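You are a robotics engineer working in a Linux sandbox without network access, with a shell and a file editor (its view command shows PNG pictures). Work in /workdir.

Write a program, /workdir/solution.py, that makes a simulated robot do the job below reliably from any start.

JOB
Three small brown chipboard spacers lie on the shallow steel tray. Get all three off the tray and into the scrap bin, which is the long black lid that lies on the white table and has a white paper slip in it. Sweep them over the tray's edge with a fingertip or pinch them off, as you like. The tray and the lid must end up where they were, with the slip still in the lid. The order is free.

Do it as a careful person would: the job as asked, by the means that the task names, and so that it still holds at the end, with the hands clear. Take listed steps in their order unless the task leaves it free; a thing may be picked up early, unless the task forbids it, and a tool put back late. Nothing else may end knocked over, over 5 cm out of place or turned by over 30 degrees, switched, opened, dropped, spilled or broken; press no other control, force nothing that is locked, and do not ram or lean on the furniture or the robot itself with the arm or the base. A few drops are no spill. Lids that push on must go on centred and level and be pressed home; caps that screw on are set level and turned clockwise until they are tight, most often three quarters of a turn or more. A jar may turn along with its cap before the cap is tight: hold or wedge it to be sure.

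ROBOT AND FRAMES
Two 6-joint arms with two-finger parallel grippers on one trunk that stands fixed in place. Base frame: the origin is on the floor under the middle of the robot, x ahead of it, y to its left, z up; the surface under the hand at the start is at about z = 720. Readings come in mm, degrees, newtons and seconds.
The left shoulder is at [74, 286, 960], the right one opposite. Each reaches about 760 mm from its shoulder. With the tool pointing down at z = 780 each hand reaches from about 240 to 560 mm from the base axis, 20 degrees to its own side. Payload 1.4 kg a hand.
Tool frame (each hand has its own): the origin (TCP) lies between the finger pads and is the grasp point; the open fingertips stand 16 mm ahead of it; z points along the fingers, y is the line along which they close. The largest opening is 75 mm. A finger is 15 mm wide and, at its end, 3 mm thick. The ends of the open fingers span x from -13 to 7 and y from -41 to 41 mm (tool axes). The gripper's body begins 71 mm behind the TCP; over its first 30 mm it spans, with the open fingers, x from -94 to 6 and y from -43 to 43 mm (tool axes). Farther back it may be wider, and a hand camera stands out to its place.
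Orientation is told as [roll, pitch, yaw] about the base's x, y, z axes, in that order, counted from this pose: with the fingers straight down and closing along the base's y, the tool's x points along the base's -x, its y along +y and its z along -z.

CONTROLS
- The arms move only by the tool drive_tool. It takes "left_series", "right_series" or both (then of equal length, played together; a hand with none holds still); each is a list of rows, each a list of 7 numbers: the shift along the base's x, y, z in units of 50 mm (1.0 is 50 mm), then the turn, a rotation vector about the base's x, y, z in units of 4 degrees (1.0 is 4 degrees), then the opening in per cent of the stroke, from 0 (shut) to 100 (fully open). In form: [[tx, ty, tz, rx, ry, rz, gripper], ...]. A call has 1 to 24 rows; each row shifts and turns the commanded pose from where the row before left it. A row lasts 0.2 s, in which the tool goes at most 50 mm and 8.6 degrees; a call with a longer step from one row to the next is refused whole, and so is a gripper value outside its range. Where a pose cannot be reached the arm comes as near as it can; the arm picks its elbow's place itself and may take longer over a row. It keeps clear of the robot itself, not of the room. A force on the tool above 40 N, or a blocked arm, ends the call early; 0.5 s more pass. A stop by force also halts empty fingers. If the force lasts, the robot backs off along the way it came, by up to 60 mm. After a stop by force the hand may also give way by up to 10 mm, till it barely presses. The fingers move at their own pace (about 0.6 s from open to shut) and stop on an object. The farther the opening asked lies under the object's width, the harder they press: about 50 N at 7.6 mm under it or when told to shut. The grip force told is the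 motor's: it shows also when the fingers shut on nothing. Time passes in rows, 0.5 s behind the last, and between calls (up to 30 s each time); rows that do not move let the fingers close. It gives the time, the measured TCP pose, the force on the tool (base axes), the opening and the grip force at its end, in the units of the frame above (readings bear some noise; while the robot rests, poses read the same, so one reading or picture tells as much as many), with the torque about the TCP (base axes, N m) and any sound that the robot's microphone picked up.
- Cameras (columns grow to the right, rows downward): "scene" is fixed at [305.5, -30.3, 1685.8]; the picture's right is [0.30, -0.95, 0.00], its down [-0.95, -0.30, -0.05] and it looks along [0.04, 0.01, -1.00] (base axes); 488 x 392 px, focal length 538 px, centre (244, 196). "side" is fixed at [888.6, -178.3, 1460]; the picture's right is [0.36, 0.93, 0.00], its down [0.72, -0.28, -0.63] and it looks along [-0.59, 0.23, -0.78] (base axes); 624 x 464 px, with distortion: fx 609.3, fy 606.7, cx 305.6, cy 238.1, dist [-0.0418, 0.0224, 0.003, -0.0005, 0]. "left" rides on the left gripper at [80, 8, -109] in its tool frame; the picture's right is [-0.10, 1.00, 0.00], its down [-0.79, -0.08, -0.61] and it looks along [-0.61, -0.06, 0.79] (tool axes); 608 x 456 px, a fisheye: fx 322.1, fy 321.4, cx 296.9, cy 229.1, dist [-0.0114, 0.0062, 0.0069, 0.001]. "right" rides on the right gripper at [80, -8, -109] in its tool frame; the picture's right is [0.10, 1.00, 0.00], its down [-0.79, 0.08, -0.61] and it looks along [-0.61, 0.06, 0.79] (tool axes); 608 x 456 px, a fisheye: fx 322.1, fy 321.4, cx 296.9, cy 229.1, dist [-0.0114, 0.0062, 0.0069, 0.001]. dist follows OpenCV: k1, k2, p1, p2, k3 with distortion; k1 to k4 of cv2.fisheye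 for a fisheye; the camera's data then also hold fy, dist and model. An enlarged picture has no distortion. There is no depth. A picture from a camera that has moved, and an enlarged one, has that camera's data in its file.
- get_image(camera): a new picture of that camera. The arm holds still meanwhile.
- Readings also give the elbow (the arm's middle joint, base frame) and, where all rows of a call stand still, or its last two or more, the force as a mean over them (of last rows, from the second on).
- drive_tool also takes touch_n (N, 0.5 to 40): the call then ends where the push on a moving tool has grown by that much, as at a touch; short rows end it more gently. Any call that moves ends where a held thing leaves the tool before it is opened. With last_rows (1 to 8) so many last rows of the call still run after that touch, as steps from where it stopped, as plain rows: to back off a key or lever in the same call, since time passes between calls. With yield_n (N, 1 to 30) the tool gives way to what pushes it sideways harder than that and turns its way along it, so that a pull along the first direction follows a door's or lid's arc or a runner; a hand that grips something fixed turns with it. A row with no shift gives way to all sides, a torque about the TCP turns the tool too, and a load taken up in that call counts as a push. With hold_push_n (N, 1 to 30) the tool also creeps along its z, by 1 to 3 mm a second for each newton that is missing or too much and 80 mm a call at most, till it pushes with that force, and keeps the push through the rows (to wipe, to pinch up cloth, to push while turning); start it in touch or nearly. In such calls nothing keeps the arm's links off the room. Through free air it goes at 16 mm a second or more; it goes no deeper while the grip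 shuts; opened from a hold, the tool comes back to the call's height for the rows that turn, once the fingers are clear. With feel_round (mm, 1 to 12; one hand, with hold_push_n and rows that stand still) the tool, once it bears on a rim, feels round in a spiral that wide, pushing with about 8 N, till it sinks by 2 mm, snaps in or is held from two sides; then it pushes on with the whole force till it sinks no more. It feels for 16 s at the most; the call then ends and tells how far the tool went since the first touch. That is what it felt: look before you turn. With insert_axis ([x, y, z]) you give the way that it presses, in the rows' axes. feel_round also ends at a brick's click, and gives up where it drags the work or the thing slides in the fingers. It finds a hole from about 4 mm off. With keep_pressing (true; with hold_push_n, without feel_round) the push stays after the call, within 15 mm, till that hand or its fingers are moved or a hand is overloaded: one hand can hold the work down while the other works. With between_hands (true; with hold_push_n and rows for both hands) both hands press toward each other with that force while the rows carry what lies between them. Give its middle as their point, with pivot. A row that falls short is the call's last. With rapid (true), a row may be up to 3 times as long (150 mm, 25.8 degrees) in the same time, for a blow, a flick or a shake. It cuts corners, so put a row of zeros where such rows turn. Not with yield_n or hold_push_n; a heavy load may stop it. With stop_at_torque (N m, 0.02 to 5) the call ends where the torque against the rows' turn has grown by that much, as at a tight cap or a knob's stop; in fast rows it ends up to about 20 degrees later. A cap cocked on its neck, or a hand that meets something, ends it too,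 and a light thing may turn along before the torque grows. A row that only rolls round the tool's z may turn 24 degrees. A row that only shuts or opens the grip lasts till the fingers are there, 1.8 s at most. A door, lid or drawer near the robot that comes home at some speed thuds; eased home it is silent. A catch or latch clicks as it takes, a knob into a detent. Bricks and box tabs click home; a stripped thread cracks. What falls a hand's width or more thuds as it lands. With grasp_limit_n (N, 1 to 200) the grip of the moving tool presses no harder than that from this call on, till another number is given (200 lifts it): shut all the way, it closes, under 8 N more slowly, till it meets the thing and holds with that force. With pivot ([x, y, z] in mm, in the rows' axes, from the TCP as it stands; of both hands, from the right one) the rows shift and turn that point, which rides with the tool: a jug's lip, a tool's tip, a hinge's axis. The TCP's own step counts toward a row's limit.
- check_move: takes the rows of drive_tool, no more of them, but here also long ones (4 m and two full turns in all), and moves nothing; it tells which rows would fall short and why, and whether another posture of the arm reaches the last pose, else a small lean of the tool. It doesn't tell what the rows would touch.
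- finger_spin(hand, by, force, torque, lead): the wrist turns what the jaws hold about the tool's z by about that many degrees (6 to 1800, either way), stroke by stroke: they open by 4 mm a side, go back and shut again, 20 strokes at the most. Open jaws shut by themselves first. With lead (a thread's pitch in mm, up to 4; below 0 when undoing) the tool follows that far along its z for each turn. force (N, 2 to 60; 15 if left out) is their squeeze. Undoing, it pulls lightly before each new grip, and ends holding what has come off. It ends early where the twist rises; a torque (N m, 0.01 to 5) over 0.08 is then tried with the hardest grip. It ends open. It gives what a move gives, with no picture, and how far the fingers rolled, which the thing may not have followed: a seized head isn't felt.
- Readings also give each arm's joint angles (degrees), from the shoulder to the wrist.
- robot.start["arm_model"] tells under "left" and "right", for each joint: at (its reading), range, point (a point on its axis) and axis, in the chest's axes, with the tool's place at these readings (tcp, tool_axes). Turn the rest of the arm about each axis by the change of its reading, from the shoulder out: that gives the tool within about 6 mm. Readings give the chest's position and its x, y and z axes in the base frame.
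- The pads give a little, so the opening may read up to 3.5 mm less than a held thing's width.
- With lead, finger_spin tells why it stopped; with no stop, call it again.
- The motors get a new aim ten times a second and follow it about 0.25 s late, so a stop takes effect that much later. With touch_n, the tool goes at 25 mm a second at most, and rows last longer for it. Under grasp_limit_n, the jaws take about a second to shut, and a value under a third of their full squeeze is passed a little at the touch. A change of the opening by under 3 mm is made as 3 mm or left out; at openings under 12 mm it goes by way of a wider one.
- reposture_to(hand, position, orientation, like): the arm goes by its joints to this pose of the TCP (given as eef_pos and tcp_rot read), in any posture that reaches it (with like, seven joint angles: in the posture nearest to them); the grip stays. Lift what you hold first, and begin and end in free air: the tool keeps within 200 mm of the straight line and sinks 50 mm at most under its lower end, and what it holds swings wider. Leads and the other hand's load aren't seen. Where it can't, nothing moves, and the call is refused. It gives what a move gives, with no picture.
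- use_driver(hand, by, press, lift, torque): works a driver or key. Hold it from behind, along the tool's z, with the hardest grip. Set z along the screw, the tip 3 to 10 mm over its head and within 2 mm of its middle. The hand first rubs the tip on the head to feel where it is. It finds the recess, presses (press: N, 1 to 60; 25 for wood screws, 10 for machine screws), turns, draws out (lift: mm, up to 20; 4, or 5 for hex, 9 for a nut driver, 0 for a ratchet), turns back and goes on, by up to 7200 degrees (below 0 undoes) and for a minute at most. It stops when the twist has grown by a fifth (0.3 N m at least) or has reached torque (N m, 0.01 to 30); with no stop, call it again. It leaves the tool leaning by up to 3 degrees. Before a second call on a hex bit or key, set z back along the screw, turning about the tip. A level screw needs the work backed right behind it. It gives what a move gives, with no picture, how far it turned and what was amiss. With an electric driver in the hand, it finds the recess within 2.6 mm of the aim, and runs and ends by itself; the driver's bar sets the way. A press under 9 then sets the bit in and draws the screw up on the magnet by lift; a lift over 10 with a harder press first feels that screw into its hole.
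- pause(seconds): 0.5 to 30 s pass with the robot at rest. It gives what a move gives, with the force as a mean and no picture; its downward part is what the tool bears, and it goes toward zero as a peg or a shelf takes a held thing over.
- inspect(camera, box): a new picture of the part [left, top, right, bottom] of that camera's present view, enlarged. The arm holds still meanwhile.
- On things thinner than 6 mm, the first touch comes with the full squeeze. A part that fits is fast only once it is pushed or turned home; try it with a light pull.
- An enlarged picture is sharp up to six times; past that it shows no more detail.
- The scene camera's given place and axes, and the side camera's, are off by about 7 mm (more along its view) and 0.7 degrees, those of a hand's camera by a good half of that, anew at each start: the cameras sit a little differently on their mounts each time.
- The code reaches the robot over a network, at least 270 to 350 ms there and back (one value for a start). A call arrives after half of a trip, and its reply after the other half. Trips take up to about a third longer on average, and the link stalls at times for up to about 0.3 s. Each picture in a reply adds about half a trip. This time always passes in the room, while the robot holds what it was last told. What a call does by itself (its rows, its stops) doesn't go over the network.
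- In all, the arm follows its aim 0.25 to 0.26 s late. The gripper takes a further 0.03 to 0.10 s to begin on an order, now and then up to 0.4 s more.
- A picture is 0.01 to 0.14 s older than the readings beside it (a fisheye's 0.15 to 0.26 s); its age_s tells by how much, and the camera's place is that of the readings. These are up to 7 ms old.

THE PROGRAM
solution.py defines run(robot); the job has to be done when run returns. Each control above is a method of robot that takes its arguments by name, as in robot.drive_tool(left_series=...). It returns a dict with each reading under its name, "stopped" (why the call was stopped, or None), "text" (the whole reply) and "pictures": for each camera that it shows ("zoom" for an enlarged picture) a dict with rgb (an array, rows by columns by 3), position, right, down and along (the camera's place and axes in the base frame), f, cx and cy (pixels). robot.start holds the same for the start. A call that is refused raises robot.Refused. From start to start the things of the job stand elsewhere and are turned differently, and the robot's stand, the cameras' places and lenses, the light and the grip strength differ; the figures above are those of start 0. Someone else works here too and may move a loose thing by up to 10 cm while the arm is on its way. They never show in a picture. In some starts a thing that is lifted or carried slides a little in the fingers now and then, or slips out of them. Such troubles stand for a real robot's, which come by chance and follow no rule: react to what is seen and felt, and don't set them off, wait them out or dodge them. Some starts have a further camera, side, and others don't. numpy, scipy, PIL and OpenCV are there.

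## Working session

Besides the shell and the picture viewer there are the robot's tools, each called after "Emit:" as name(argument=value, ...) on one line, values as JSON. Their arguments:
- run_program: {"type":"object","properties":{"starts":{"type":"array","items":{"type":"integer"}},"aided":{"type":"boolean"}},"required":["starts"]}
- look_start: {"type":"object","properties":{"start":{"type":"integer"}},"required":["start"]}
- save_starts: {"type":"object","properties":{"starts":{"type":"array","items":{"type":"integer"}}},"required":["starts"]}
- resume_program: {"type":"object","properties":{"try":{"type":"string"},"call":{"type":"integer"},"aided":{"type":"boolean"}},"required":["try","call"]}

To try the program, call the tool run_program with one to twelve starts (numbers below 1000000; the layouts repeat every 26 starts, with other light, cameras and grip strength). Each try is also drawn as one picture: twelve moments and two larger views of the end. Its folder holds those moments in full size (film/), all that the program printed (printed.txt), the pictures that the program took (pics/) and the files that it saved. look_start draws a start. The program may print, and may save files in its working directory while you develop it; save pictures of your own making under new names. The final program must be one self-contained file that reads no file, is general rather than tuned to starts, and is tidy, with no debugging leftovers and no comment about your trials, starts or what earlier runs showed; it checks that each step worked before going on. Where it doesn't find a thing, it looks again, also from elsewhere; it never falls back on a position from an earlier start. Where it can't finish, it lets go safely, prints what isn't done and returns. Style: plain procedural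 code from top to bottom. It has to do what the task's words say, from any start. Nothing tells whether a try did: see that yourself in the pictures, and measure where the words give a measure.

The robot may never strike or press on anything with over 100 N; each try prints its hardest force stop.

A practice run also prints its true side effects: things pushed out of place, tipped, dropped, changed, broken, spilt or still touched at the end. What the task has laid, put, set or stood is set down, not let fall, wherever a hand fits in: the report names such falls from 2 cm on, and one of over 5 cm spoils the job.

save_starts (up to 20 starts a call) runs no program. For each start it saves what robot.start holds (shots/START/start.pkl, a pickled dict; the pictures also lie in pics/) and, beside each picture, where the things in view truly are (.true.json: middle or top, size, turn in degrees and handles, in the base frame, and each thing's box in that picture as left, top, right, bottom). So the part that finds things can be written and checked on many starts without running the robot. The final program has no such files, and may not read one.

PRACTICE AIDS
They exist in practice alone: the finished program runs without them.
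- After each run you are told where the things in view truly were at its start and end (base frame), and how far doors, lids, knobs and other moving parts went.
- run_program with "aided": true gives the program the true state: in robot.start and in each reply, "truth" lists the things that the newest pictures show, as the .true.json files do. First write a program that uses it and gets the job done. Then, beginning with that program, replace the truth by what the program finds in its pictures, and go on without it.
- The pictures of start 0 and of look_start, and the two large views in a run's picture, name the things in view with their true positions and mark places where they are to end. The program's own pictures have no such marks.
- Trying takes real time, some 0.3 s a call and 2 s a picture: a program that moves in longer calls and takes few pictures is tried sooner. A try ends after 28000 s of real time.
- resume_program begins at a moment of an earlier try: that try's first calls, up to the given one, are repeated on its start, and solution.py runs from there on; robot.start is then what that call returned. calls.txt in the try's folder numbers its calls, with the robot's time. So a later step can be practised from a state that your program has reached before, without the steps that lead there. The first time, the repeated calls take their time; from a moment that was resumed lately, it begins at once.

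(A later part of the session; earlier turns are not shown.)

Emit:
run_program(starts=[40,41,49,28], aided=true)

```text
start 40: the program ran to its end; ended at 203 s after 108 calls; force stops 0; side effects: none; picture: runs/024_start40/film.png
truly, at the start (base frame, mm): chipboard offcut middle [323.0, 84.0, 782.0], turned 78.0 degrees; long black lid middle [507.0, 105.0, 748.0], turned 78.0 degrees; chipboard offcut middle [336.0, 143.0, 782.0], turned 78.0 degrees; chipboard offcut middle [349.0, 202.0, 782.0], turned 78.0 degrees; steel glue dish middle [336.0, 143.0, 783.0], turned -12.0 degrees; white paper slip middle [579.0, 141.0, 725.0], its own corners [[618.0, 107.0, 724.0], [628.0, 156.0, 724.0], [540.0, 175.0, 724.0], [530.0, 127.0, 724.0]], 100% lying open; empty tape core middle [487.0, -220.0, 729.0], turned 90.0 degrees
truly, at the end (base frame, mm): chipboard offcut middle [433.0, 142.0, 726.0], turned 77.0 degrees; long black lid middle [507.0, 105.0, 748.0], turned 78.0 degrees; chipboard offcut middle [422.0, 98.0, 726.0], turned 76.0 degrees; chipboard offcut middle [510.0, 84.0, 726.0], turned 78.0 degrees; steel glue dish middle [335.0, 143.0, 783.0], turned -13.0 degrees
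All spacers are in the lid.

start 41: the program ran to its end; ended at 182 s after 98 calls; force stops 0; side effects: none; picture: runs/024_start41/film.png
truly, at the start (base frame, mm): chipboard offcut middle [265.0, 60.0, 782.0], turned 86.0 degrees; long black lid middle [443.0, 109.0, 748.0], turned 86.0 degrees; chipboard offcut middle [269.0, 120.0, 782.0], turned 86.0 degrees; chipboard offcut middle [273.0, 180.0, 782.0], turned 86.0 degrees; steel glue dish middle [269.0, 120.0, 783.0], turned -4.0 degrees; white paper slip middle [509.0, 156.0, 725.0], its own corners [[552.0, 128.0, 724.0], [555.0, 178.0, 724.0], [465.0, 183.0, 724.0], [462.0, 134.0, 724.0]], 100% lying open; empty tape core middle [304.0, -270.0, 729.0], turned 90.0 degrees
truly, at the end (base frame, mm): chipboard offcut middle [362.0, 106.0, 726.0], turned 86.0 degrees; long black lid middle [443.0, 109.0, 748.0], turned 86.0 degrees; chipboard offcut middle [434.0, 80.0, 726.0], turned 87.0 degrees; chipboard offcut middle [419.0, 114.0, 729.0], turned 86.0 degrees; empty tape core middle [304.0, -270.0, 729.0], turned 90.0 degrees; steel glue dish middle [268.0, 117.0, 783.0], turned -4.0 degrees
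All spacers are in the lid.

start 49: the program ran to its end; ended at 204 s after 108 calls; force stops 0; side effects: none; picture: runs/024_start49/film.png
truly, at the start (base frame, mm): chipboard offcut middle [280.0, -52.0, 782.0], turned 102.0 degrees; long black lid middle [439.0, 43.0, 748.0], turned 102.0 degrees; chipboard offcut middle [268.0, 7.0, 782.0], turned 102.0 degrees; chipboard offcut middle [256.0, 66.0, 782.0], turned 102.0 degrees; steel glue dish middle [268.0, 7.0, 783.0], turned 12.0 degrees; empty tape core middle [450.0, -215.0, 729.0], turned 90.0 degrees; white paper slip middle [490.0, 105.0, 725.0], its own corners [[539.0, 90.0, 724.0], [529.0, 139.0, 724.0], [441.0, 121.0, 724.0], [451.0, 72.0, 724.0]], 100% lying open
truly, at the end (base frame, mm): chipboard offcut middle [441.0, 33.0, 726.0], turned 102.0 degrees; long black lid middle [439.0, 43.0, 748.0], turned 102.0 degrees; chipboard offcut middle [526.0, 52.0, 726.0], turned 101.0 degrees; chipboard offcut middle [357.0, 41.0, 726.0], turned 102.0 degrees
All spacers are in the lid.

start 28: the program ran to its end; ended at 483 s after 231 calls; force stops 0; side effects: none; picture: runs/024_start28/film.png
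truly, at the start (base frame, mm): chipboard offcut middle [563.0, -202.0, 782.0], turned -158.0 degrees; long black lid middle [441.0, -63.0, 748.0], turned -158.0 degrees; chipboard offcut middle [507.0, -225.0, 782.0], turned -158.0 degrees; chipboard offcut middle [452.0, -247.0, 782.0], turned -158.0 degrees; steel glue dish middle [507.0, -225.0, 783.0], turned 112.0 degrees; white paper slip middle [370.0, -24.0, 725.0], its own corners [[376.0, 27.0, 724.0], [330.0, 8.0, 724.0], [364.0, -75.0, 724.0], [411.0, -56.0, 724.0]], 100% lying open; empty tape core middle [500.0, -385.0, 729.0], turned 90.0 degrees
truly, at the end (base frame, mm): chipboard offcut middle [420.0, 27.0, 726.0], turned -158.0 degrees; long black lid middle [438.0, -64.0, 748.0], turned -158.0 degrees; chipboard offcut middle [602.0, -71.0, 722.0], turned -159.0 degrees; chipboard offcut middle [474.0, -134.0, 726.0], turned -158.0 degrees; empty tape core middle [500.0, -385.0, 729.0], turned 90.0 degrees; steel glue dish middle [505.0, -227.0, 783.0], turned 112.0 degrees
Not done: 1 spacer(s) still lie outside the lid.
```

```bash
cd /workdir && cat build.sh && wc -l p1_vision.py p2_motion.py p3_job.py && cat p1_vision.py
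```

```text
#!/bin/bash
cd /workdir
if [ "$1" = final ]; then cat p1_vision.py p2_motion.py p3_job.py | grep -v '#DBG' > solution.py
else cat p1_vision.py p2_motion.py p3_job.py > solution.py
  [ -n "$DROPS" ] && sed -i "s/^DROPS = \[\]/DROPS = $DROPS/" solution.py
  [ -n "$BLIND" ] && sed -i "s/^BLIND = False/BLIND = True/" solution.py
  [ -n "$GLARE" ] && sed -i "s/^GLARE = False/GLARE = True/" solution.py
fi
python3 -m py_compile solution.py
  426 p1_vision.py
  296 p2_motion.py
  274 p3_job.py
  996 total
"""Pinch three chipboard spacers off a steel tray and lay them in the black lid under it.

A fixed camera finds the lid, the tray and the spacers. The hand's own camera then measures
a spacer's whole pose, which also shows how the soft arm really stands. Lengths are in mm,
angles in degrees. A flat thing is a pair (centre, axes): x along its length, z up.
"""
import itertools
from functools import partial

import cv2
import numpy as np
from scipy.ndimage import map_coordinates
from scipy.optimize import least_squares
from scipy.spatial.transform import Rotation

COUNT = 3
SPACER = np.array([70.0, 30.0])
TRAY = np.array([200.0, 90.0])
LID = np.array([430.0, 170.0])
SLIP = np.array([90.0, 50.0])
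THICK = 4.0
TABLE_Z = 720.0
LID_FLOOR_Z = TABLE_Z + 4
LID_RIM_Z = TABLE_Z + 56
TRAY_FLOOR_Z = LID_RIM_Z + 4
TRAY_RIM_Z = LID_RIM_Z + 14
OVERHANG = 12.0                         # how far beyond the tray the middle of a spacer on its rim may seem
WORK_CORNER, WORK_SIZE = np.array([120.0, -640.0]), np.array([760.0, 1280.0])

HANDS = ("left", "right")
UP = np.array([0.0, 0.0, 1.0])
ORIGIN = np.zeros(3), np.eye(3)
DOWN = np.diag([-1.0, 1.0, -1.0])       # the tool's axes when it stands square on a frame
TIP = np.array([0.0, 0.0, 16.0])        # between the fingertips, in the tool's axes
STROKE = 75.0
RELEASE = 42.0                          # opening that lets a spacer go
SQUEEZE_N = 16.0
CARRY_Z = TRAY_RIM_Z + 32               # the fingertips' height over the work
CHECK_HEIGHT = 16.0                     # their height for the last look before a pinch
ROUNDS = 15
DROPS = []  #DBG
BLIND = False  #DBG
GLARE = False  #DBG
def log(*a):  #DBG
    with open("log.txt", "a") as f: print(*a, file=f)  #DBG


# ---------------------------------------------------------------- geometry

def turn(rotvec):
    return Rotation.from_rotvec(np.asarray(rotvec, float), degrees=True).as_matrix()


def turn_between(a, b):
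    """The rotation vector that takes the axes b to the axes a."""
    return Rotation.from_matrix(a @ np.swapaxes(b, -1, -2)).as_rotvec(degrees=True)


def yawed(angle):
    return turn(np.multiply.outer(angle, UP))


def yaw_of(axes):
    return np.degrees(np.arctan2(axes[..., 1, 0], axes[..., 0, 0]))


def wrap(angle, period=360.0):
    return (angle + period / 2) % period - period / 2


def within(thing, size, point, margin=0.0):
    return bool((np.abs((point - thing[0]) @ thing[1])[:2] < size / 2 + margin).all())


def apart(a, b):
    """Distance over the table and turn between two poses of an oblong thing."""
    return np.linalg.norm((a[0] - b[0])[:2]), abs(wrap(yaw_of(a[1]) - yaw_of(b[1]), 180))


def crosswise(thing, z):
    """The pose of something that lies across the thing at the height z."""
    return np.array([*thing[0][:2], z]), thing[1] @ yawed(90.0)


def carried(thing, old, new):
    """Where a thing goes when it rides along from the pose old to the pose new."""
    rot = new[1] @ old[1].T
    return new[0] + rot @ (thing[0] - old[0]), rot @ thing[1]


def options(*ranges):
    """Every combination of the values, one array for each range."""
    return np.array(list(itertools.product(*ranges)), float).T


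def outline(size, spacing):
    """Points round an oblong, and their outward normals."""
    points, normals = [], []
    for across, sign in itertools.product((0, 1), (-1, 1)):
        half = size[1 - across] / 2 - spacing
        side = np.zeros((int(2 * half / spacing) + 1, 3))
        side[:, 1 - across] = np.linspace(-half, half, len(side))
        side[:, across] = sign * size[across] / 2
        points.append(side)
        normals.append(np.tile(sign * np.eye(3)[across], (len(side), 1)))
    return np.vstack(points), np.vstack(normals)


# ---------------------------------------------------------------- pictures

def project(pic, points):
    q = points - pic["position"]
    x, y, z = q @ pic["right"], q @ pic["down"], q @ pic["along"]
    if pic.get("model") == "fisheye":
        r = np.hypot(x, y) + 1e-9
        t = np.arctan2(r, z)
        s = t * np.polyval([*pic["dist"][::-1], 1], t * t) / r
        x, y = x * s, y * s
    else:
        z = np.maximum(z, 1.0)
        x, y = x / z, y / z
        if pic.get("dist") is not None:
            k1, k2, p1, p2, k3 = pic["dist"]
            r2 = x * x + y * y
            s = np.polyval([k3, k2, k1, 1], np.minimum(r2, 1.0))
            x, y = (x * s + 2 * p1 * x * y + p2 * (r2 + 2 * x * x),
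                    y * s + p1 * (r2 + 2 * y * y) + 2 * p2 * x * y)
    return np.stack([pic["f"] * x + pic["cx"], pic.get("fy", pic["f"]) * y + pic["cy"]], -1)


def onto_level(pic, point, z):
    """Where the camera's line of sight through a point meets the height z."""
    ray = point - pic["position"]
    return pic["position"] + ray * (z - pic["position"][2]) / ray[2]


def tint_of(pic):
    rgb = pic["rgb"].astype(np.float32)
    top, low = rgb.max(2), rgb.min(2)
    grey = (top < 250) & (low > 70) & (top - low < 0.2 * top)
    if grey.sum() < 500:
        return np.ones(3, np.float32)
    return np.median(rgb[grey] / rgb[grey].mean(1, keepdims=True), 0)


def develop(pic, tint):
    """Adds a colour image free of the camera's cast, and its log brightness (0 is white)."""
    colour = np.minimum(pic["rgb"].astype(np.float32) / tint, 255 / tint.max())
    grey = cv2.GaussianBlur(colour.mean(2), (0, 0), 0.5)
    return dict(pic, colour=cv2.GaussianBlur(colour, (0, 0), 0.8),
                light=np.log(np.clip(grey / max(np.percentile(grey, 92), 1), 0.1, 1.3)))


def pixels(pic, layer, uv):
    """A layer of the picture at a table of pixels; NaN outside the picture."""
    uv = uv.astype(np.float32)
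    return cv2.remap(pic[layer], uv[..., 0], uv[..., 1], cv2.INTER_LINEAR, borderValue=(np.nan,) * 3)


def sample(pic, layer, points):
    return pixels(pic, layer, project(pic, points))


def camera_axes(pic):
    return np.array([pic["right"], pic["down"], pic["along"]])


def top_view(pic, layer, corner, size, z, step):
    x, y = np.meshgrid(*(np.arange(0, s, step) + c for s, c in zip(size, corner)))
    return sample(pic, layer, np.stack([x, y, np.full_like(x, z)], -1))


def square_grid(angle, step, reach):
    """The cells of a square grid round the origin, told in axes turned by the angle."""
    line = np.arange(-int(reach / step), int(reach / step) + 1) * step
    return np.stack(np.meshgrid(line, line), -1) @ yawed(angle)[:2, :2]


def is_brown(rgb, least=0.085, most=0.36):
    r, g, b = rgb[..., 0], rgb[..., 1], rgb[..., 2]
    warmth = (r - b) / (r + 1)
    hue = (g - b) / np.maximum(r - b, 1)
    washed_out = (r > 243) & (r - b > 14) & (warmth < most) & (hue > 0.15) & (hue < 1.15)
    return washed_out | (warmth > least) & (warmth < most) & (hue > 0.15) & (hue < 0.8) & (r > 45)


# ---------------------------------------------------------------- finding things

def mount_error(pic, tool, opening):
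    """How far a hand's camera sits from its given place, along its own axes, by the fingers' outline."""
    height = np.arange(2, 46, 2.0)
    one, z = np.ones_like(height), TIP[2] - height
    outer = np.stack([6.6 * one, opening / 2 + np.interp(height, (0, 28, 46), (2, 7, 14.5)), z], 1)
    inner = np.stack([-np.interp(height, (0, 12, 46), (3.6, 15.3, 36.5)), opening / 2 * one, z], 1)
    edges = tool[0] + np.array([outer, inner, outer * [1, -1, 1], inner * [1, -1, 1]]) @ tool[1].T
    error = np.zeros(3)
    for reach, step, probe in ((12, 1.0, 2.0), (1, 0.25, 1.0)):
        line = np.arange(-reach, reach + step, step)
        errors = error + options(line, line, 2 * line).T
        uv = project(pic, edges - (errors @ camera_axes(pic))[:, None, None])
        tangent = np.gradient(uv, axis=2)
        across = probe * tangent[..., ::-1] * [1, -1] / np.linalg.norm(tangent, axis=-1, keepdims=True)
        sides = [np.log(pixels(pic, "colour", (uv + sign * across).reshape(len(uv), -1, 2)) + 15) for sign in (1, -1)]
        contrast = np.nan_to_num(np.abs(sides[0] - sides[1]).max(-1))
        error = errors[(contrast / (contrast + 0.5)).mean(1).argmax()]
    return error


def find_spacers(pic, around, reach, z, step=2.0):
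    """Brown oblongs of a spacer's size at the height z, also where they touch each other."""
    corner = around[:2] - reach
    view = top_view(pic, "colour", corner, (2 * reach, 2 * reach), z, step)
    mask = cv2.morphologyEx(is_brown(view).astype(np.uint8), cv2.MORPH_OPEN, np.ones((3, 3), np.uint8))
    count, labels, stats, _ = cv2.connectedComponentsWithStats(mask)
    area = SPACER.prod() / step**2
    angles = np.arange(0.0, 180.0, 4.0)
    shapes = [(np.abs(square_grid(angle, step, 46)) - SPACER / 2).max(-1) for angle in angles]
    found = []
    for label in range(1, count):
        left, top, width, height, cells = stats[label]
        if not 0.55 * area < cells < 3.8 * area or not is_brown(np.median(view[labels == label], 0), 0.1, 0.28):
            continue
        blob = (labels == label)[top:top + height, left:left + width].astype(np.float32)
        while blob.sum() > 0.5 * area:
            scores = np.array([cv2.filter2D(blob, -1, np.clip(0.5 - shape / 4, 0, 1) * 1.3 - 0.3 * (shape < 6),
                                            borderType=cv2.BORDER_CONSTANT) for shape in shapes]) / area
            k, row, col = np.unravel_index(scores.argmax(), scores.shape)
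            if scores[k, row, col] < 0.6:
                break
            found.append((np.array([*(corner + step * np.array([left + col, top + row])), z]), yawed(angles[k])))
            corners = cv2.boxPoints(((float(col), float(row)), SPACER / step + 1, angles[k]))
            cv2.fillConvexPoly(blob, corners.round().astype(np.int32), 0)
    return found


def fit_spacer(pic, spacer, tilt_doubt=20.0):
    """The whole pose of a spacer's top face from its four edges, or None if they aren't there."""
    centre, axes = spacer
    points, normals = outline(SPACER, 2.5)
    tangents = np.cross(normals, UP)
    for reach in (6.0, 3.5, 1.5, 1.0):
        world = centre + points @ axes.T
        uv = project(pic, world)
        tangent = project(pic, world + tangents @ axes.T) - uv
        across = tangent[:, ::-1] * [1, -1] / np.linalg.norm(tangent, axis=1, keepdims=True)
        scale = ((project(pic, world + normals @ axes.T) - uv) * across).sum(1)
        across *= np.sign(scale)[:, None]
        span = max(reach * np.abs(scale).mean(), 2.0) + 1.5
        offsets = np.arange(-span, span, 0.25)
        at = uv[:, None] + across[:, None] * offsets[:, None]
        profile = np.stack([map_coordinates(pic["colour"][..., c], [at[..., 1], at[..., 0]], order=1)
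                            for c in range(3)], -1)
        slope = profile[:, 6:] - profile[:, :-6]
        strength = np.abs(slope.mean(-1)) + 3 * np.maximum(slope[..., 2] - slope[..., 0], 0)
        peak = strength > np.maximum(10, 0.35 * strength.max(1, keepdims=True))
        peak[:, 1:-1] &= (strength[:, 1:-1] >= strength[:, 2:]) & (strength[:, 1:-1] > strength[:, :-2])
        peak[:, [0, -1]] = False
        good = peak.any(1) & is_brown(profile[:, 0], 0.06)
        if good.mean() < 0.3:
            return None
        edge = uv + across * offsets[3:-3][peak.argmax(1)][:, None]

        def misfit(change):
            c, r = centre + change[:3], turn(change[3:]) @ axes
            gaps = ((project(pic, c + points @ r.T) - edge) * across).sum(1)[good]
            return np.r_[gaps, np.degrees(np.cross(r[:, 2], spacer[1][:, 2])) / tilt_doubt]

        fit = least_squares(misfit, np.zeros(6), loss="soft_l1" if reach > 2 else "cauchy", f_scale=0.5)
        if np.linalg.norm(fit.x[:3]) > 150:
            return None
        centre, axes = centre + fit.x[:3], turn(fit.x[3:]) @ axes
    on_edge = np.zeros(len(points), bool)
    on_edge[good] = np.abs(fit.fun[:-3]) < 1.0
    sides = sorted(on_edge[normals @ n > 0.5].mean() for n in np.unique(normals, axis=0))
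    if on_edge.mean() < 0.5 or sides[1] < 0.3:
        return None
    return centre, axes


def spot_spacer(pic, expected):
    """The spacer that lies about as expected, flat or with one end up on the tray's rim; or None."""
    for z in expected[0][2] + np.array([0.0, 10.0]):
        for centre, axes in sorted(find_spacers(pic, expected[0], 110, z), key=partial(apart, expected)):
            guess = centre, yawed(yaw_of(expected[1]) + wrap(yaw_of(axes) - yaw_of(expected[1]), 180))
            distance, angle = apart(guess, expected)
            spacer = distance < 50 and angle < 20 and fit_spacer(pic, guess, 8.0)
            if spacer and abs(spacer[0][2] - z) < 22:
                return spacer
    return None


def lid_score(pic, centres, axes, probe, tray=None):
    """How much of the lid's dark silhouette the picture shows at each of these poses."""
    points, normals = outline(LID, 10.0)
    world, out = centres[:, None] + points @ axes.swapaxes(1, 2), normals @ axes.swapaxes(1, 2)
    covered = np.zeros(world.shape[:2], bool)
    if tray:
        covered = (np.abs((world - tray[0]) @ tray[1][:, :2]) < TRAY / 2 + 8).all(-1)
    wall_faces_camera = ((pic["position"] - world) * out).sum(-1) > 0
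    world[..., 2] = np.where(wall_faces_camera, TABLE_Z, LID_RIM_Z)
    inside = np.minimum(sample(pic, "light", world - probe * out), sample(pic, "light", world - out))
    rise = sample(pic, "light", world + (probe + 1) * out) - inside
    edge = np.where(covered, 0.5, np.nan_to_num(np.clip(rise / 1.2, 0, 1) * np.clip(-2 * inside, 0, 1), nan=0.25))
    one, other = (edge[:, sign * normals[:, 1] > 0.5].mean(1) for sign in (1, -1))
    return 0.75 * np.sqrt(one * other) + 0.25 * edge[:, normals[:, 1] == 0].mean(1)


def tray_score(pic, centres, axes, probe):
    """How much of the tray's rim the picture shows at each of these poses, all sides alike."""
    points, normals = outline(TRAY, 6.0)
    world, out = centres[:, None] + points @ axes.swapaxes(1, 2), normals @ axes.swapaxes(1, 2)
    across = np.array([sample(pic, "light", world + (k * probe - 1) * out) for k in (-1, -0.5, 0, 0.5, 1)])
    edge = np.nan_to_num(np.clip(np.ptp(across, axis=0) / 0.6, 0, 1) * np.clip(across.max(0) + 1.8, 0, 1), nan=0.4)
    sides = np.array([edge[:, normals @ n > 0.5].mean(1) for n in np.unique(normals, axis=0)])
    return np.sqrt(sides + 0.01).mean(0) ** 2


def settle(pic, score, thing, reach, swing, step=5.0):
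    """The best pose near the given one, within reach (along, across) and swing, and its score."""
    centre, axes = thing
    for step, fine in ((step, step / 2), (step / 4, step / 8)):
        ranges = [np.arange(-(r // s), r // s + 1) * s for r, s in zip((*reach, swing), (step, step, fine))]
        grid = options(*ranges).T
        centres, turned = centre + grid[:, :2] @ axes[:, :2].T, axes @ yawed(grid[:, 2])
        scores = np.concatenate([score(pic, centres[k:k + 2000], turned[k:k + 2000], max(0.8 * step, 2.5))
                                 for k in range(0, len(grid), 2000)])
        centre, axes = centres[scores.argmax()], turned[scores.argmax()]
        reach, swing = np.minimum(reach, step), min(swing, fine)
    return (centre, axes), scores.max()


def find_slip(pic, lid):
    """The white slip on the lid's floor, or None."""
    step = 2.0
    half = LID / 2 - 4
    u, v = np.meshgrid(np.arange(-half[0], half[0], step), np.arange(-half[1], half[1], step))
    floor = lid[0] + np.stack([u, v, np.full_like(u, LID_FLOOR_Z - lid[0][2])], -1) @ lid[1].T
    light = np.nan_to_num(sample(pic, "light", floor), nan=-2.3)
    white = (light > max(np.median(light) + 0.45, -0.5)) & ~is_brown(sample(pic, "colour", floor))
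    white = cv2.morphologyEx(white.astype(np.uint8), cv2.MORPH_OPEN, np.ones((7, 7), np.uint8))
    for blob in cv2.findContours(white, cv2.RETR_EXTERNAL, cv2.CHAIN_APPROX_NONE)[0]:
        middle, (long, short), angle = cv2.minAreaRect(blob)
        if long < short:
            long, short, angle = short, long, angle + 90
        if (abs(long * step - SLIP[0]) < 12 and 18 < short * step < SLIP[1] + 10
                and cv2.contourArea(blob) > 0.85 * long * short):
            return floor[int(middle[1]), int(middle[0])], lid[1] @ yawed(angle)
    return None


def dark_strips(pic):
    """A few places where a dark strip of the lid's width runs between lighter ground."""
    step = 5.0
    view = top_view(pic, "light", WORK_CORNER, WORK_SIZE, (TABLE_Z + LID_RIM_Z) / 2, step)
    view = np.nan_to_num(view, nan=-1.0)
    angles = np.arange(0.0, 360.0, 3.0)
    sides = []
    for angle in angles:
        along, across = np.moveaxis(square_grid(angle, step, 200), -1, 0)
        wall, beside = ((np.abs(along) < 150) & (np.abs(across - LID[1] / 2 - k) < 7) for k in (-6, 17))
        sides.append(cv2.filter2D(view, -1, beside / beside.sum() - wall / wall.sum(),
                                  borderType=cv2.BORDER_REPLICATE))
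    both = np.minimum(*np.split(np.array(sides), 2))
    best, which = both.max(0), both.argmax(0)
    strips = []
    for _ in range(6):
        row, col = np.unravel_index(best.argmax(), best.shape)
        centre = np.array([*(WORK_CORNER + step * np.array([col, row])), LID_RIM_Z])
        strips.append((centre, yawed(angles[which[row, col]])))
        cv2.circle(best, (int(col), int(row)), int(150 / step), -9.0, -1)
    return strips


def find_lid_and_tray(pic, known):
    """The lid, its x pointing away from the tray, and the tray across it; or None.

    The tray is sought where it was, under whatever looks like a spacer, and across dark strips.
    """
    spacers = find_spacers(pic, WORK_CORNER + WORK_SIZE / 2, 500, TRAY_FLOOR_Z + THICK)[:8]
    strips = [settle(pic, lid_score, strip, (0, 20), 5) for strip in dark_strips(pic)]
    guesses = [(known["tray"], (45, 45))] if known else []
    guesses += [(crosswise(spacer, TRAY_RIM_Z), (75, 45)) for spacer in spacers]
    guesses += [(crosswise(strip, TRAY_RIM_Z), (20, 290)) for strip, walls in strips if walls > 0.2]
    choices = []
    for guess, reach in guesses:
        tray, rim = settle(pic, tray_score, guess, reach, 15)
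        if rim < 0.5 or any(apart(tray, other)[0] < 3 for *_, other in choices):
            continue
        lid, walls = settle(pic, partial(lid_score, tray=tray), crosswise(tray, LID_RIM_Z), (195, 20), 10)
        if (lid[0] - tray[0]) @ lid[1][:, 0] < 0:
            lid = lid[0], lid[1] @ yawed(180.0)
        signs = (3 * (find_slip(pic, lid) is not None) + sum(within(tray, TRAY, centre) for centre, _ in spacers)
                 + 2 * bool(known and apart(tray, known["tray"])[0] < 20))
        log("   lid/tray", lid[0], round(walls, 2), round(rim, 2), signs / 3)  #DBG
        choices.append((walls + rim + 0.1 * signs, lid, tray))
    score, *pair = max(choices, key=lambda choice: choice[0], default=(0,))
    return pair if score > 1.25 else None


def lies_on_table(pic, spacer):
    points, normals = outline(SPACER, 5.0)
    around = sample(pic, "light", spacer[0] + (points + 12 * normals)[None] @ spacer[1].T)
    return (around > -0.5).mean() > 0.55


def spacers_on_tray(pic, tray):
    """The spacers on the tray whose edges show as well as their colour, for glare may look brown."""
    guesses = find_spacers(pic, tray[0], 140, TRAY_FLOOR_Z + THICK)
    fits = [fit_spacer(pic, guess, 0.5) for guess in guesses if within(tray, TRAY, guess[0], OVERHANG)]
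    log("   on tray", len(guesses), [f is not None for f in fits], [round(f[0][2]) for f in fits if f])  #DBG
    return [(onto_level(pic, centre, TRAY_FLOOR_Z + THICK), yawed(yaw_of(axes))) for centre, axes in filter(None, fits)
            if centre[2] > LID_RIM_Z - 20 or within(tray, TRAY, onto_level(pic, centre, TRAY_RIM_Z))]


def spacers_off_tray(pic, lid, tray):
    """The spacers in the lid, and those that lie on the table near it."""
    done, strays = [], []
    for centre, axes in find_spacers(pic, lid[0], 420, LID_FLOOR_Z + THICK):
        on_table = onto_level(pic, centre, TABLE_Z + THICK), axes
        if within(tray, TRAY, onto_level(pic, centre, TRAY_RIM_Z), OVERHANG):
            continue
        if within(lid, LID, centre):
            done.append((centre, axes))
        elif within(lid, LID, centre, 200) and lies_on_table(pic, on_table) and fit_spacer(pic, on_table, 0.5):
            strays.append(on_table)
    return done, strays
```

```bash
cd /workdir && cat p2_motion.py
```

```text
# ---------------------------------------------------------------- the arms

def read_pose(reply, hand):
    return (np.array(reply[hand + "_eef_pos"], float),
            Rotation.from_euler("xyz", reply[hand + "_tcp_rot"], degrees=True).as_matrix() @ DOWN)


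def make_rig(robot):
    """All that is known about the robot: its aims, and what the cameras have taught about its hands."""
    start = robot.start
    rig = {"robot": robot, "reply": start, "tint": {name: tint_of(pic) for name, pic in start["pictures"].items()}}
    for hand in HANDS:
        pose, pic = read_pose(start, hand), develop(start["pictures"][hand], rig["tint"][hand])
        rig[hand] = {"aim": pose, "opening": STROKE, "mount": mount_error(pic, pose, start[hand + "_width"]),
                     "tilt": np.eye(3), "rise": 0.0, "levelled": False}
        log("mount", hand, rig[hand]["mount"])  #DBG
    return rig


def true_pose(rig, hand):
    place, axes = read_pose(rig["reply"], hand)
    return place + rig[hand]["rise"] * UP, rig[hand]["tilt"] @ axes


def tip_of(rig, hand):
    place, axes = true_pose(rig, hand)
    return place + axes @ TIP


def pose_for(rig, hand, tip, frame):
    """The readings at which the fingertips truly stand at tip, square on the given frame."""
    arm, axes = rig[hand], frame @ DOWN
    return tip - axes @ TIP - arm["rise"] * UP, arm["tilt"].T @ axes


def raised(pose, height):
    return pose[0] + height * UP, pose[1]


def joint_angles(rig, hand, places, axes):
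    """Solves the arm's model for many poses at once. Gives the angles and what is missed."""
    start = rig["robot"].start
    model, chest = start["arm_model"][hand], np.array(start["chest axes"], float)
    places, axes = (places - start["chest position"]) @ chest.T, chest @ axes
    limits = np.array(model["range"], float)
    joints = np.tile(np.array(model["at"], float), (len(places), 1))
    joints[:, 6] += yaw_of(axes @ DOWN) * model["axis"][6][2]
    for _ in range(18):
        rot, shift = np.tile(np.eye(3), (len(places), 1, 1)), np.zeros(places.shape)
        spins, points = [], []
        for k, (axis, point) in enumerate(zip(np.array(model["axis"]), np.array(model["point"]))):
            spins.append(rot @ axis)
            points.append(rot @ point + shift)
            rot = rot @ turn(np.outer(joints[:, k] - model["at"][k], axis))
            shift = points[-1] - rot @ point
        tcp = rot @ model["tcp"] + shift
        miss = np.hstack([places - tcp, 4 * turn_between(axes, rot @ np.array(model["tool_axes"]).T)])
        slopes = np.stack([np.hstack([np.radians(np.cross(s, tcp - p)), 4 * s]) for s, p in zip(spins, points)], 1)
        step = (slopes @ np.linalg.solve(slopes.swapaxes(1, 2) @ slopes + 0.05 * np.eye(6), miss[..., None]))[..., 0]
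        joints += step * np.minimum(1, 20 / (np.abs(step).max(1, keepdims=True) + 1e-9))
        joints = np.clip(joints, limits[:, 0], limits[:, 1])
    return joints, np.linalg.norm(miss, axis=1)


def strain(rig, hand, poses):
    """A cost that is 0 where the arm stands at ease, and grows near and beyond its joints' ends."""
    joints, miss = joint_angles(rig, hand, *poses)
    limits = np.array(rig["robot"].start["arm_model"][hand]["range"], float)
    room = np.minimum(joints - limits[:, 0], limits[:, 1] - joints)
    wanted = np.array([10, 10, 0, 48, 12, 10, 18])
    tight = np.maximum(wanted - room, 0) / np.maximum(wanted, 1)
    return 40 * (tight**2).sum(1) + 10 * np.maximum(miss - 1, 0) + 100 * (np.abs(yaw_of(poses[1] @ DOWN)) > 170)


def outward_axis(rig, hand, point):
    """The level axis about which a turn points the fingers away from the shoulder."""
    start = rig["robot"].start
    shoulder = start["chest position"] + np.array(start["arm_model"][hand]["point"][0]) @ start["chest axes"]
    axis = np.cross(point - shoulder, UP)
    return axis / np.linalg.norm(axis)


def eased(rig, hand, pose):
    """The pose, leaned about the fingertips away from the shoulder as far as the arm's reach asks."""
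    leans = np.arange(0.0, 22.0, 3.0)
    axes = turn(np.outer(leans, outward_axis(rig, hand, pose[0]))) @ pose[1]
    places = pose[0] + (pose[1] - axes) @ TIP
    best = (strain(rig, hand, (places, axes)) + leans).argmin()
    return places[best], axes[best]


def drive(rig, hand, poses, opening=None, pace=25.0, **extras):
    """Moves the aim straight through the poses, by pace a row. False if the robot stopped early."""
    arm = rig[hand]
    arm["opening"] = arm["opening"] if opening is None else opening
    rows = []
    for place, axes in poses:
        shift, spin = place - arm["aim"][0], turn_between(axes, arm["aim"][1])
        count = int(max(np.linalg.norm(shift) / pace, np.linalg.norm(spin) / min(pace / 3, 7))) + 1
        rows += [[*(shift / 50 / count), *(spin / 4 / count), 100 * arm["opening"] / STROKE]] * count
        arm["aim"] = place, axes
    for first in range(0, len(rows), 24):
        series = np.array(rows[first:first + 24]).tolist()
        rig["reply"] = rig["robot"].drive_tool(**{hand + "_series": series}, **extras)
        r = rig["reply"]  #DBG
        log("     ", r["time"], hand, "aim", arm["aim"][0], "read", r[hand + "_eef_pos"], r[hand + "_tcp_rot"], "tip", tip_of(rig, hand), "F", r[hand + "_wrist_force"], "w", r[hand + "_width"], "q4", *r[hand + "_joint angles"][3:5], r["stopped"] or "", [l for l in r["text"].split("\n") if not l.startswith(("left", "right", "chest", "time", "stopped"))] or "")  #DBG
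        if rig["reply"]["stopped"]:
            arm["aim"] = read_pose(rig["reply"], hand)
            return False
    return True


def come_to_rest(rig, hand):
    """Waits till the soft arm has stopped swinging."""
    for _ in range(5):
        before = read_pose(rig["reply"], hand)[0]
        rig["reply"] = rig["robot"].pause(seconds=0.5)
        if np.linalg.norm(read_pose(rig["reply"], hand)[0] - before) < 0.5:
            break


def travel(rig, hand, pose, opening=None, pace=30.0):
    """Drives to a pose in free air. True if the hand got there."""
    for _ in range(2):
        if not drive(rig, hand, [pose], opening, pace):
            break
        place, axes = read_pose(rig["reply"], hand)
        if np.linalg.norm(place - pose[0]) < 22 and np.linalg.norm(turn_between(axes, pose[1])) < 6:
            return True
        rig[hand]["aim"] = place, axes
    return False


def hover(rig, hand, tip, frame):
    """The aim for waiting over tip at the carrying height."""
    return eased(rig, hand, pose_for(rig, hand, np.array([*tip[:2], CARRY_Z]), frame))


def steer(rig, hand, tip, frame):
    """The aim that brings the fingertips to tip if the hand goes on trailing its aim as it does now."""
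    place, axes = read_pose(rig["reply"], hand)
    want, aim = pose_for(rig, hand, tip, frame), rig[hand]["aim"]
    return aim[0] + want[0] - place, want[1] @ axes.T @ aim[1]


def rise_clear(rig, hand):
    """Lifts the fingertips straight up till they are well above the tray. True if they are."""
    for _ in range(3):
        lacking, aim = CARRY_Z - tip_of(rig, hand)[2], rig[hand]["aim"]
        if lacking < 8:
            break
        trailing = max(aim[0][2] - read_pose(rig["reply"], hand)[0][2], 10)
        height = read_pose(rig["reply"], hand)[0][2] + lacking + trailing
        drive(rig, hand, [eased(rig, hand, raised(aim, height - aim[0][2]))], pace=12.0)
    return tip_of(rig, hand)[2] > CARRY_Z - 8


def park(rig, hand):
    """Takes the hand out of the work and out of the fixed cameras' view."""
    home = np.array([190.0, 460.0 if hand == "left" else -460.0, 1000.0])
    for _ in range(2):
        if np.linalg.norm(rig[hand]["aim"][0] - home) > 1:
            rise_clear(rig, hand)
            travel(rig, hand, (home, DOWN), STROKE, 40.0)


def touch_down(rig, hand, floor):
    """Lowers the fingertips till they rest lightly on something. Gives their height over the floor."""
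    arm = rig[hand]
    going = drive(rig, hand, [raised(arm["aim"], floor - 3 - tip_of(rig, hand)[2])], pace=4.0)
    for _ in range(5):
        before = tip_of(rig, hand)[2]
        going = going and abs(before - floor - 1) < 5 and drive(rig, hand, [raised(arm["aim"], -4)], pace=2.5)
        if not going or before - tip_of(rig, hand)[2] < 1:
            break
    drive(rig, hand, [raised(arm["aim"], 3)])
    return tip_of(rig, hand)[2] - floor


def holds(rig, hand):
    return -2.5 < rig["reply"][hand + "_width"] - SPACER[1] < 3


def let_go(rig, hand):
    """Takes all press off the spacer, which might else spring up, and opens the fingers."""
    arm, low = rig[hand], tip_of(rig, hand)[2]
    if arm["opening"] == 0:
        for step in (7, 3, 3, 3, 3):
            if tip_of(rig, hand)[2] < low + 2:
                drive(rig, hand, [raised(arm["aim"], step)])
        log("   let go at", round(tip_of(rig, hand)[2] - low, 1))  #DBG
        drive(rig, hand, [arm["aim"]], RELEASE)


# ---------------------------------------------------------------- choosing where to grip and to lay

def walls_of(thing, size, width, top):
    boxes = []
    for across, sign in itertools.product((0, 1), (-1, 1)):
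        box = size.copy()
        box[across] = width
        boxes.append((thing[0] + sign * (size[across] - width) / 2 * thing[1][:, across], thing[1], box, top))
    return boxes


def fixed_boxes(scene):
    """The lid's walls and the tray, as upright boxes (centre, axes, size, top)."""
    return (walls_of(scene["lid"], LID, 4, LID_RIM_Z) + walls_of(scene["tray"], TRAY, 5, TRAY_RIM_Z)
            + [(*scene["tray"], TRAY, LID_RIM_Z - 4)])


def finger_points(opening):
    """The outer edges of both fingers, from the point between their tips."""
    height = np.r_[0:12:2.0, 12:90:3.0]
    slanted = np.interp(height, (0, 45, 58, 64), (6, 51, 75, 97))
    side = opening / 2 + np.interp(height, (0, 30, 52, 82), (3, 9, 18, 27))
    return np.vstack([np.stack([x, sign * side, height], 1)
                      for x in (slanted, np.full_like(height, -8)) for sign in (-1, 1)])


def clearance(points, tips, frames, boxes):
    """For each pose, the least sideways gap between the boxes and the points that sink below their tops."""
    world = tips[:, None] + points @ frames.swapaxes(1, 2)
    gaps = np.full(len(tips), np.inf)
    for centre, axes, size, top in boxes:
        local, low = (world - centre) @ axes[:, :2], world[..., 2:] < top
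        least, most = np.where(low, local, np.inf).min(1), np.where(low, local, -np.inf).max(1)
        gaps = np.minimum(gaps, np.maximum(least - size / 2, -size / 2 - most).max(1))
    return gaps


def grip_pose(spacer, shift, lean):
    """Tip and frame for a pinch that is shifted along the spacer and leaned (a turn in its axes)."""
    centre, axes = spacer
    return centre + np.multiply.outer(shift, axes[:, 0]) - THICK * axes[:, 2], axes @ turn(lean)


def plan_grip(rig, hand, scene, spacer):
    """The best (cost, shift, lean, opening) for a pinch across the spacer."""
    shift, roll, pitch = options((0, -10, 10, -20, 20), (0, 2, 4, 6), np.arange(-20, 21, 5))
    lean = np.stack([roll * np.sign(outward_axis(rig, hand, spacer[0]) @ spacer[1][:, 0]), pitch, 0 * roll], 1)
    tips, frames = grip_pose(spacer, shift, lean)
    effort = (0.3 * np.abs(shift) + 0.7 * np.abs(pitch) + 2 * roll**2
              + strain(rig, hand, pose_for(rig, hand, tips + CHECK_HEIGHT * UP, frames)))
    boxes = fixed_boxes(scene) + [(*s, SPACER, s[0][2] + 1) for s in scene["todo"] if apart(s, spacer)[0] > 12]
    plans = []
    for opening in (54.0, 50.0, 46.0, 42.0, 38.0):
        room = np.minimum(clearance(finger_points(opening), tips, frames, boxes), (opening - SPACER[1]) / 2)
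        costs = effort + 2 * np.maximum(12 - room, 0) + 6 * np.maximum(5 - room, 0)
        plans.append((costs.min(), shift[costs.argmin()], lean[costs.argmin()], opening))
    return min(plans, key=lambda plan: plan[0])


def plan_lay(rig, hand, scene, spacer, grip):
    """The best (cost, tip, frame) for laying down in the lid a spacer that is pinched at the pose grip."""
    lid = scene["lid"]
    held = carried(spacer, grip, ORIGIN)
    along, across, swing, lean = options(np.arange(-180, 181, 12), np.arange(-36, 37, 12),
                                         (0, -20, 20, -45, 45), (0, -8, 8, -16, 16))
    heading = yaw_of(spacer[1]) + wrap(yaw_of(lid[1]) - yaw_of(spacer[1]), 180) + swing
    frames = yawed(heading) @ turn(np.outer(lean, (0, 1, 0))) @ held[1].T
    underside = held[0] + (outline(SPACER, 5.0)[0] - THICK * UP) @ held[1].T
    tips = lid[0] + np.outer(along, lid[1][:, 0]) + np.outer(across, lid[1][:, 1])
    tips[:, 2] = LID_FLOOR_Z - np.minimum((frames[:, 2] @ underside.T).min(1), 0)
    walls = clearance(np.vstack([finger_points(RELEASE), underside]), tips, frames, fixed_boxes(scene))
    keep = np.argsort(-walls)[:max((walls > 5).sum(), 50)]
    tips, frames, walls, across, swing, lean = (a[keep] for a in (tips, frames, walls, across, swing, lean))
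    taken = scene["done"] + [carried(place, ORIGIN, lid) for place in scene["used"]]
    flat = [(*s, SPACER, LID_RIM_Z) for s in taken] + [(*s, SLIP, LID_RIM_Z) for s in scene["slips"]]
    beside = clearance(underside * [1, 1.5, 1], tips, frames, flat)
    costs = (np.maximum(20 - walls, 0) + 4 * np.maximum(10 - walls, 0) + 1.5 * np.clip(9 - beside, 0, 20)
             + 0.1 * np.abs(np.abs(across) - 24) + 0.15 * np.abs(swing) + 0.7 * np.abs(lean)
             + 0.03 * np.linalg.norm((tips - scene["tray"][0])[:, :2], axis=1)
             + strain(rig, hand, pose_for(rig, hand, tips + 12 * UP, frames)))
    return costs.min(), tips[costs.argmin()], frames[costs.argmin()]


def choose(rig, scene, failures):
    """The hand and the spacer, its x pointing as the hand's will, that are the easiest to do next."""
    grips = []
    for hand, (centre, axes), flip in itertools.product(HANDS, scene["todo"], (0.0, 180.0)):
        spacer = centre, axes @ yawed(flip)
        cost, shift, lean, _ = plan_grip(rig, hand, scene, spacer)
        missed = sum(used == hand and apart(tried, spacer)[0] < 12 and tried[1][:, 0] @ spacer[1][:, 0] > 0.9
                     for used, tried in failures)
        cost += 25 * max(missed - 1, 0) + 8 * (not rig[hand]["levelled"])
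        grips.append((cost, hand, spacer, grip_pose(spacer, shift, lean)))
    best = np.inf, None, None
    for cost, hand, spacer, grip in sorted(grips, key=lambda choice: choice[0])[:4]:
        if cost < best[0]:
            log("   option", hand, spacer[0], round(yaw_of(spacer[1])), round(cost, 1))  #DBG
            cost += plan_lay(rig, hand, scene, spacer, grip)[0]
            best = min(best, (cost, hand, spacer), key=lambda choice: choice[0])
    return best[1:]
```

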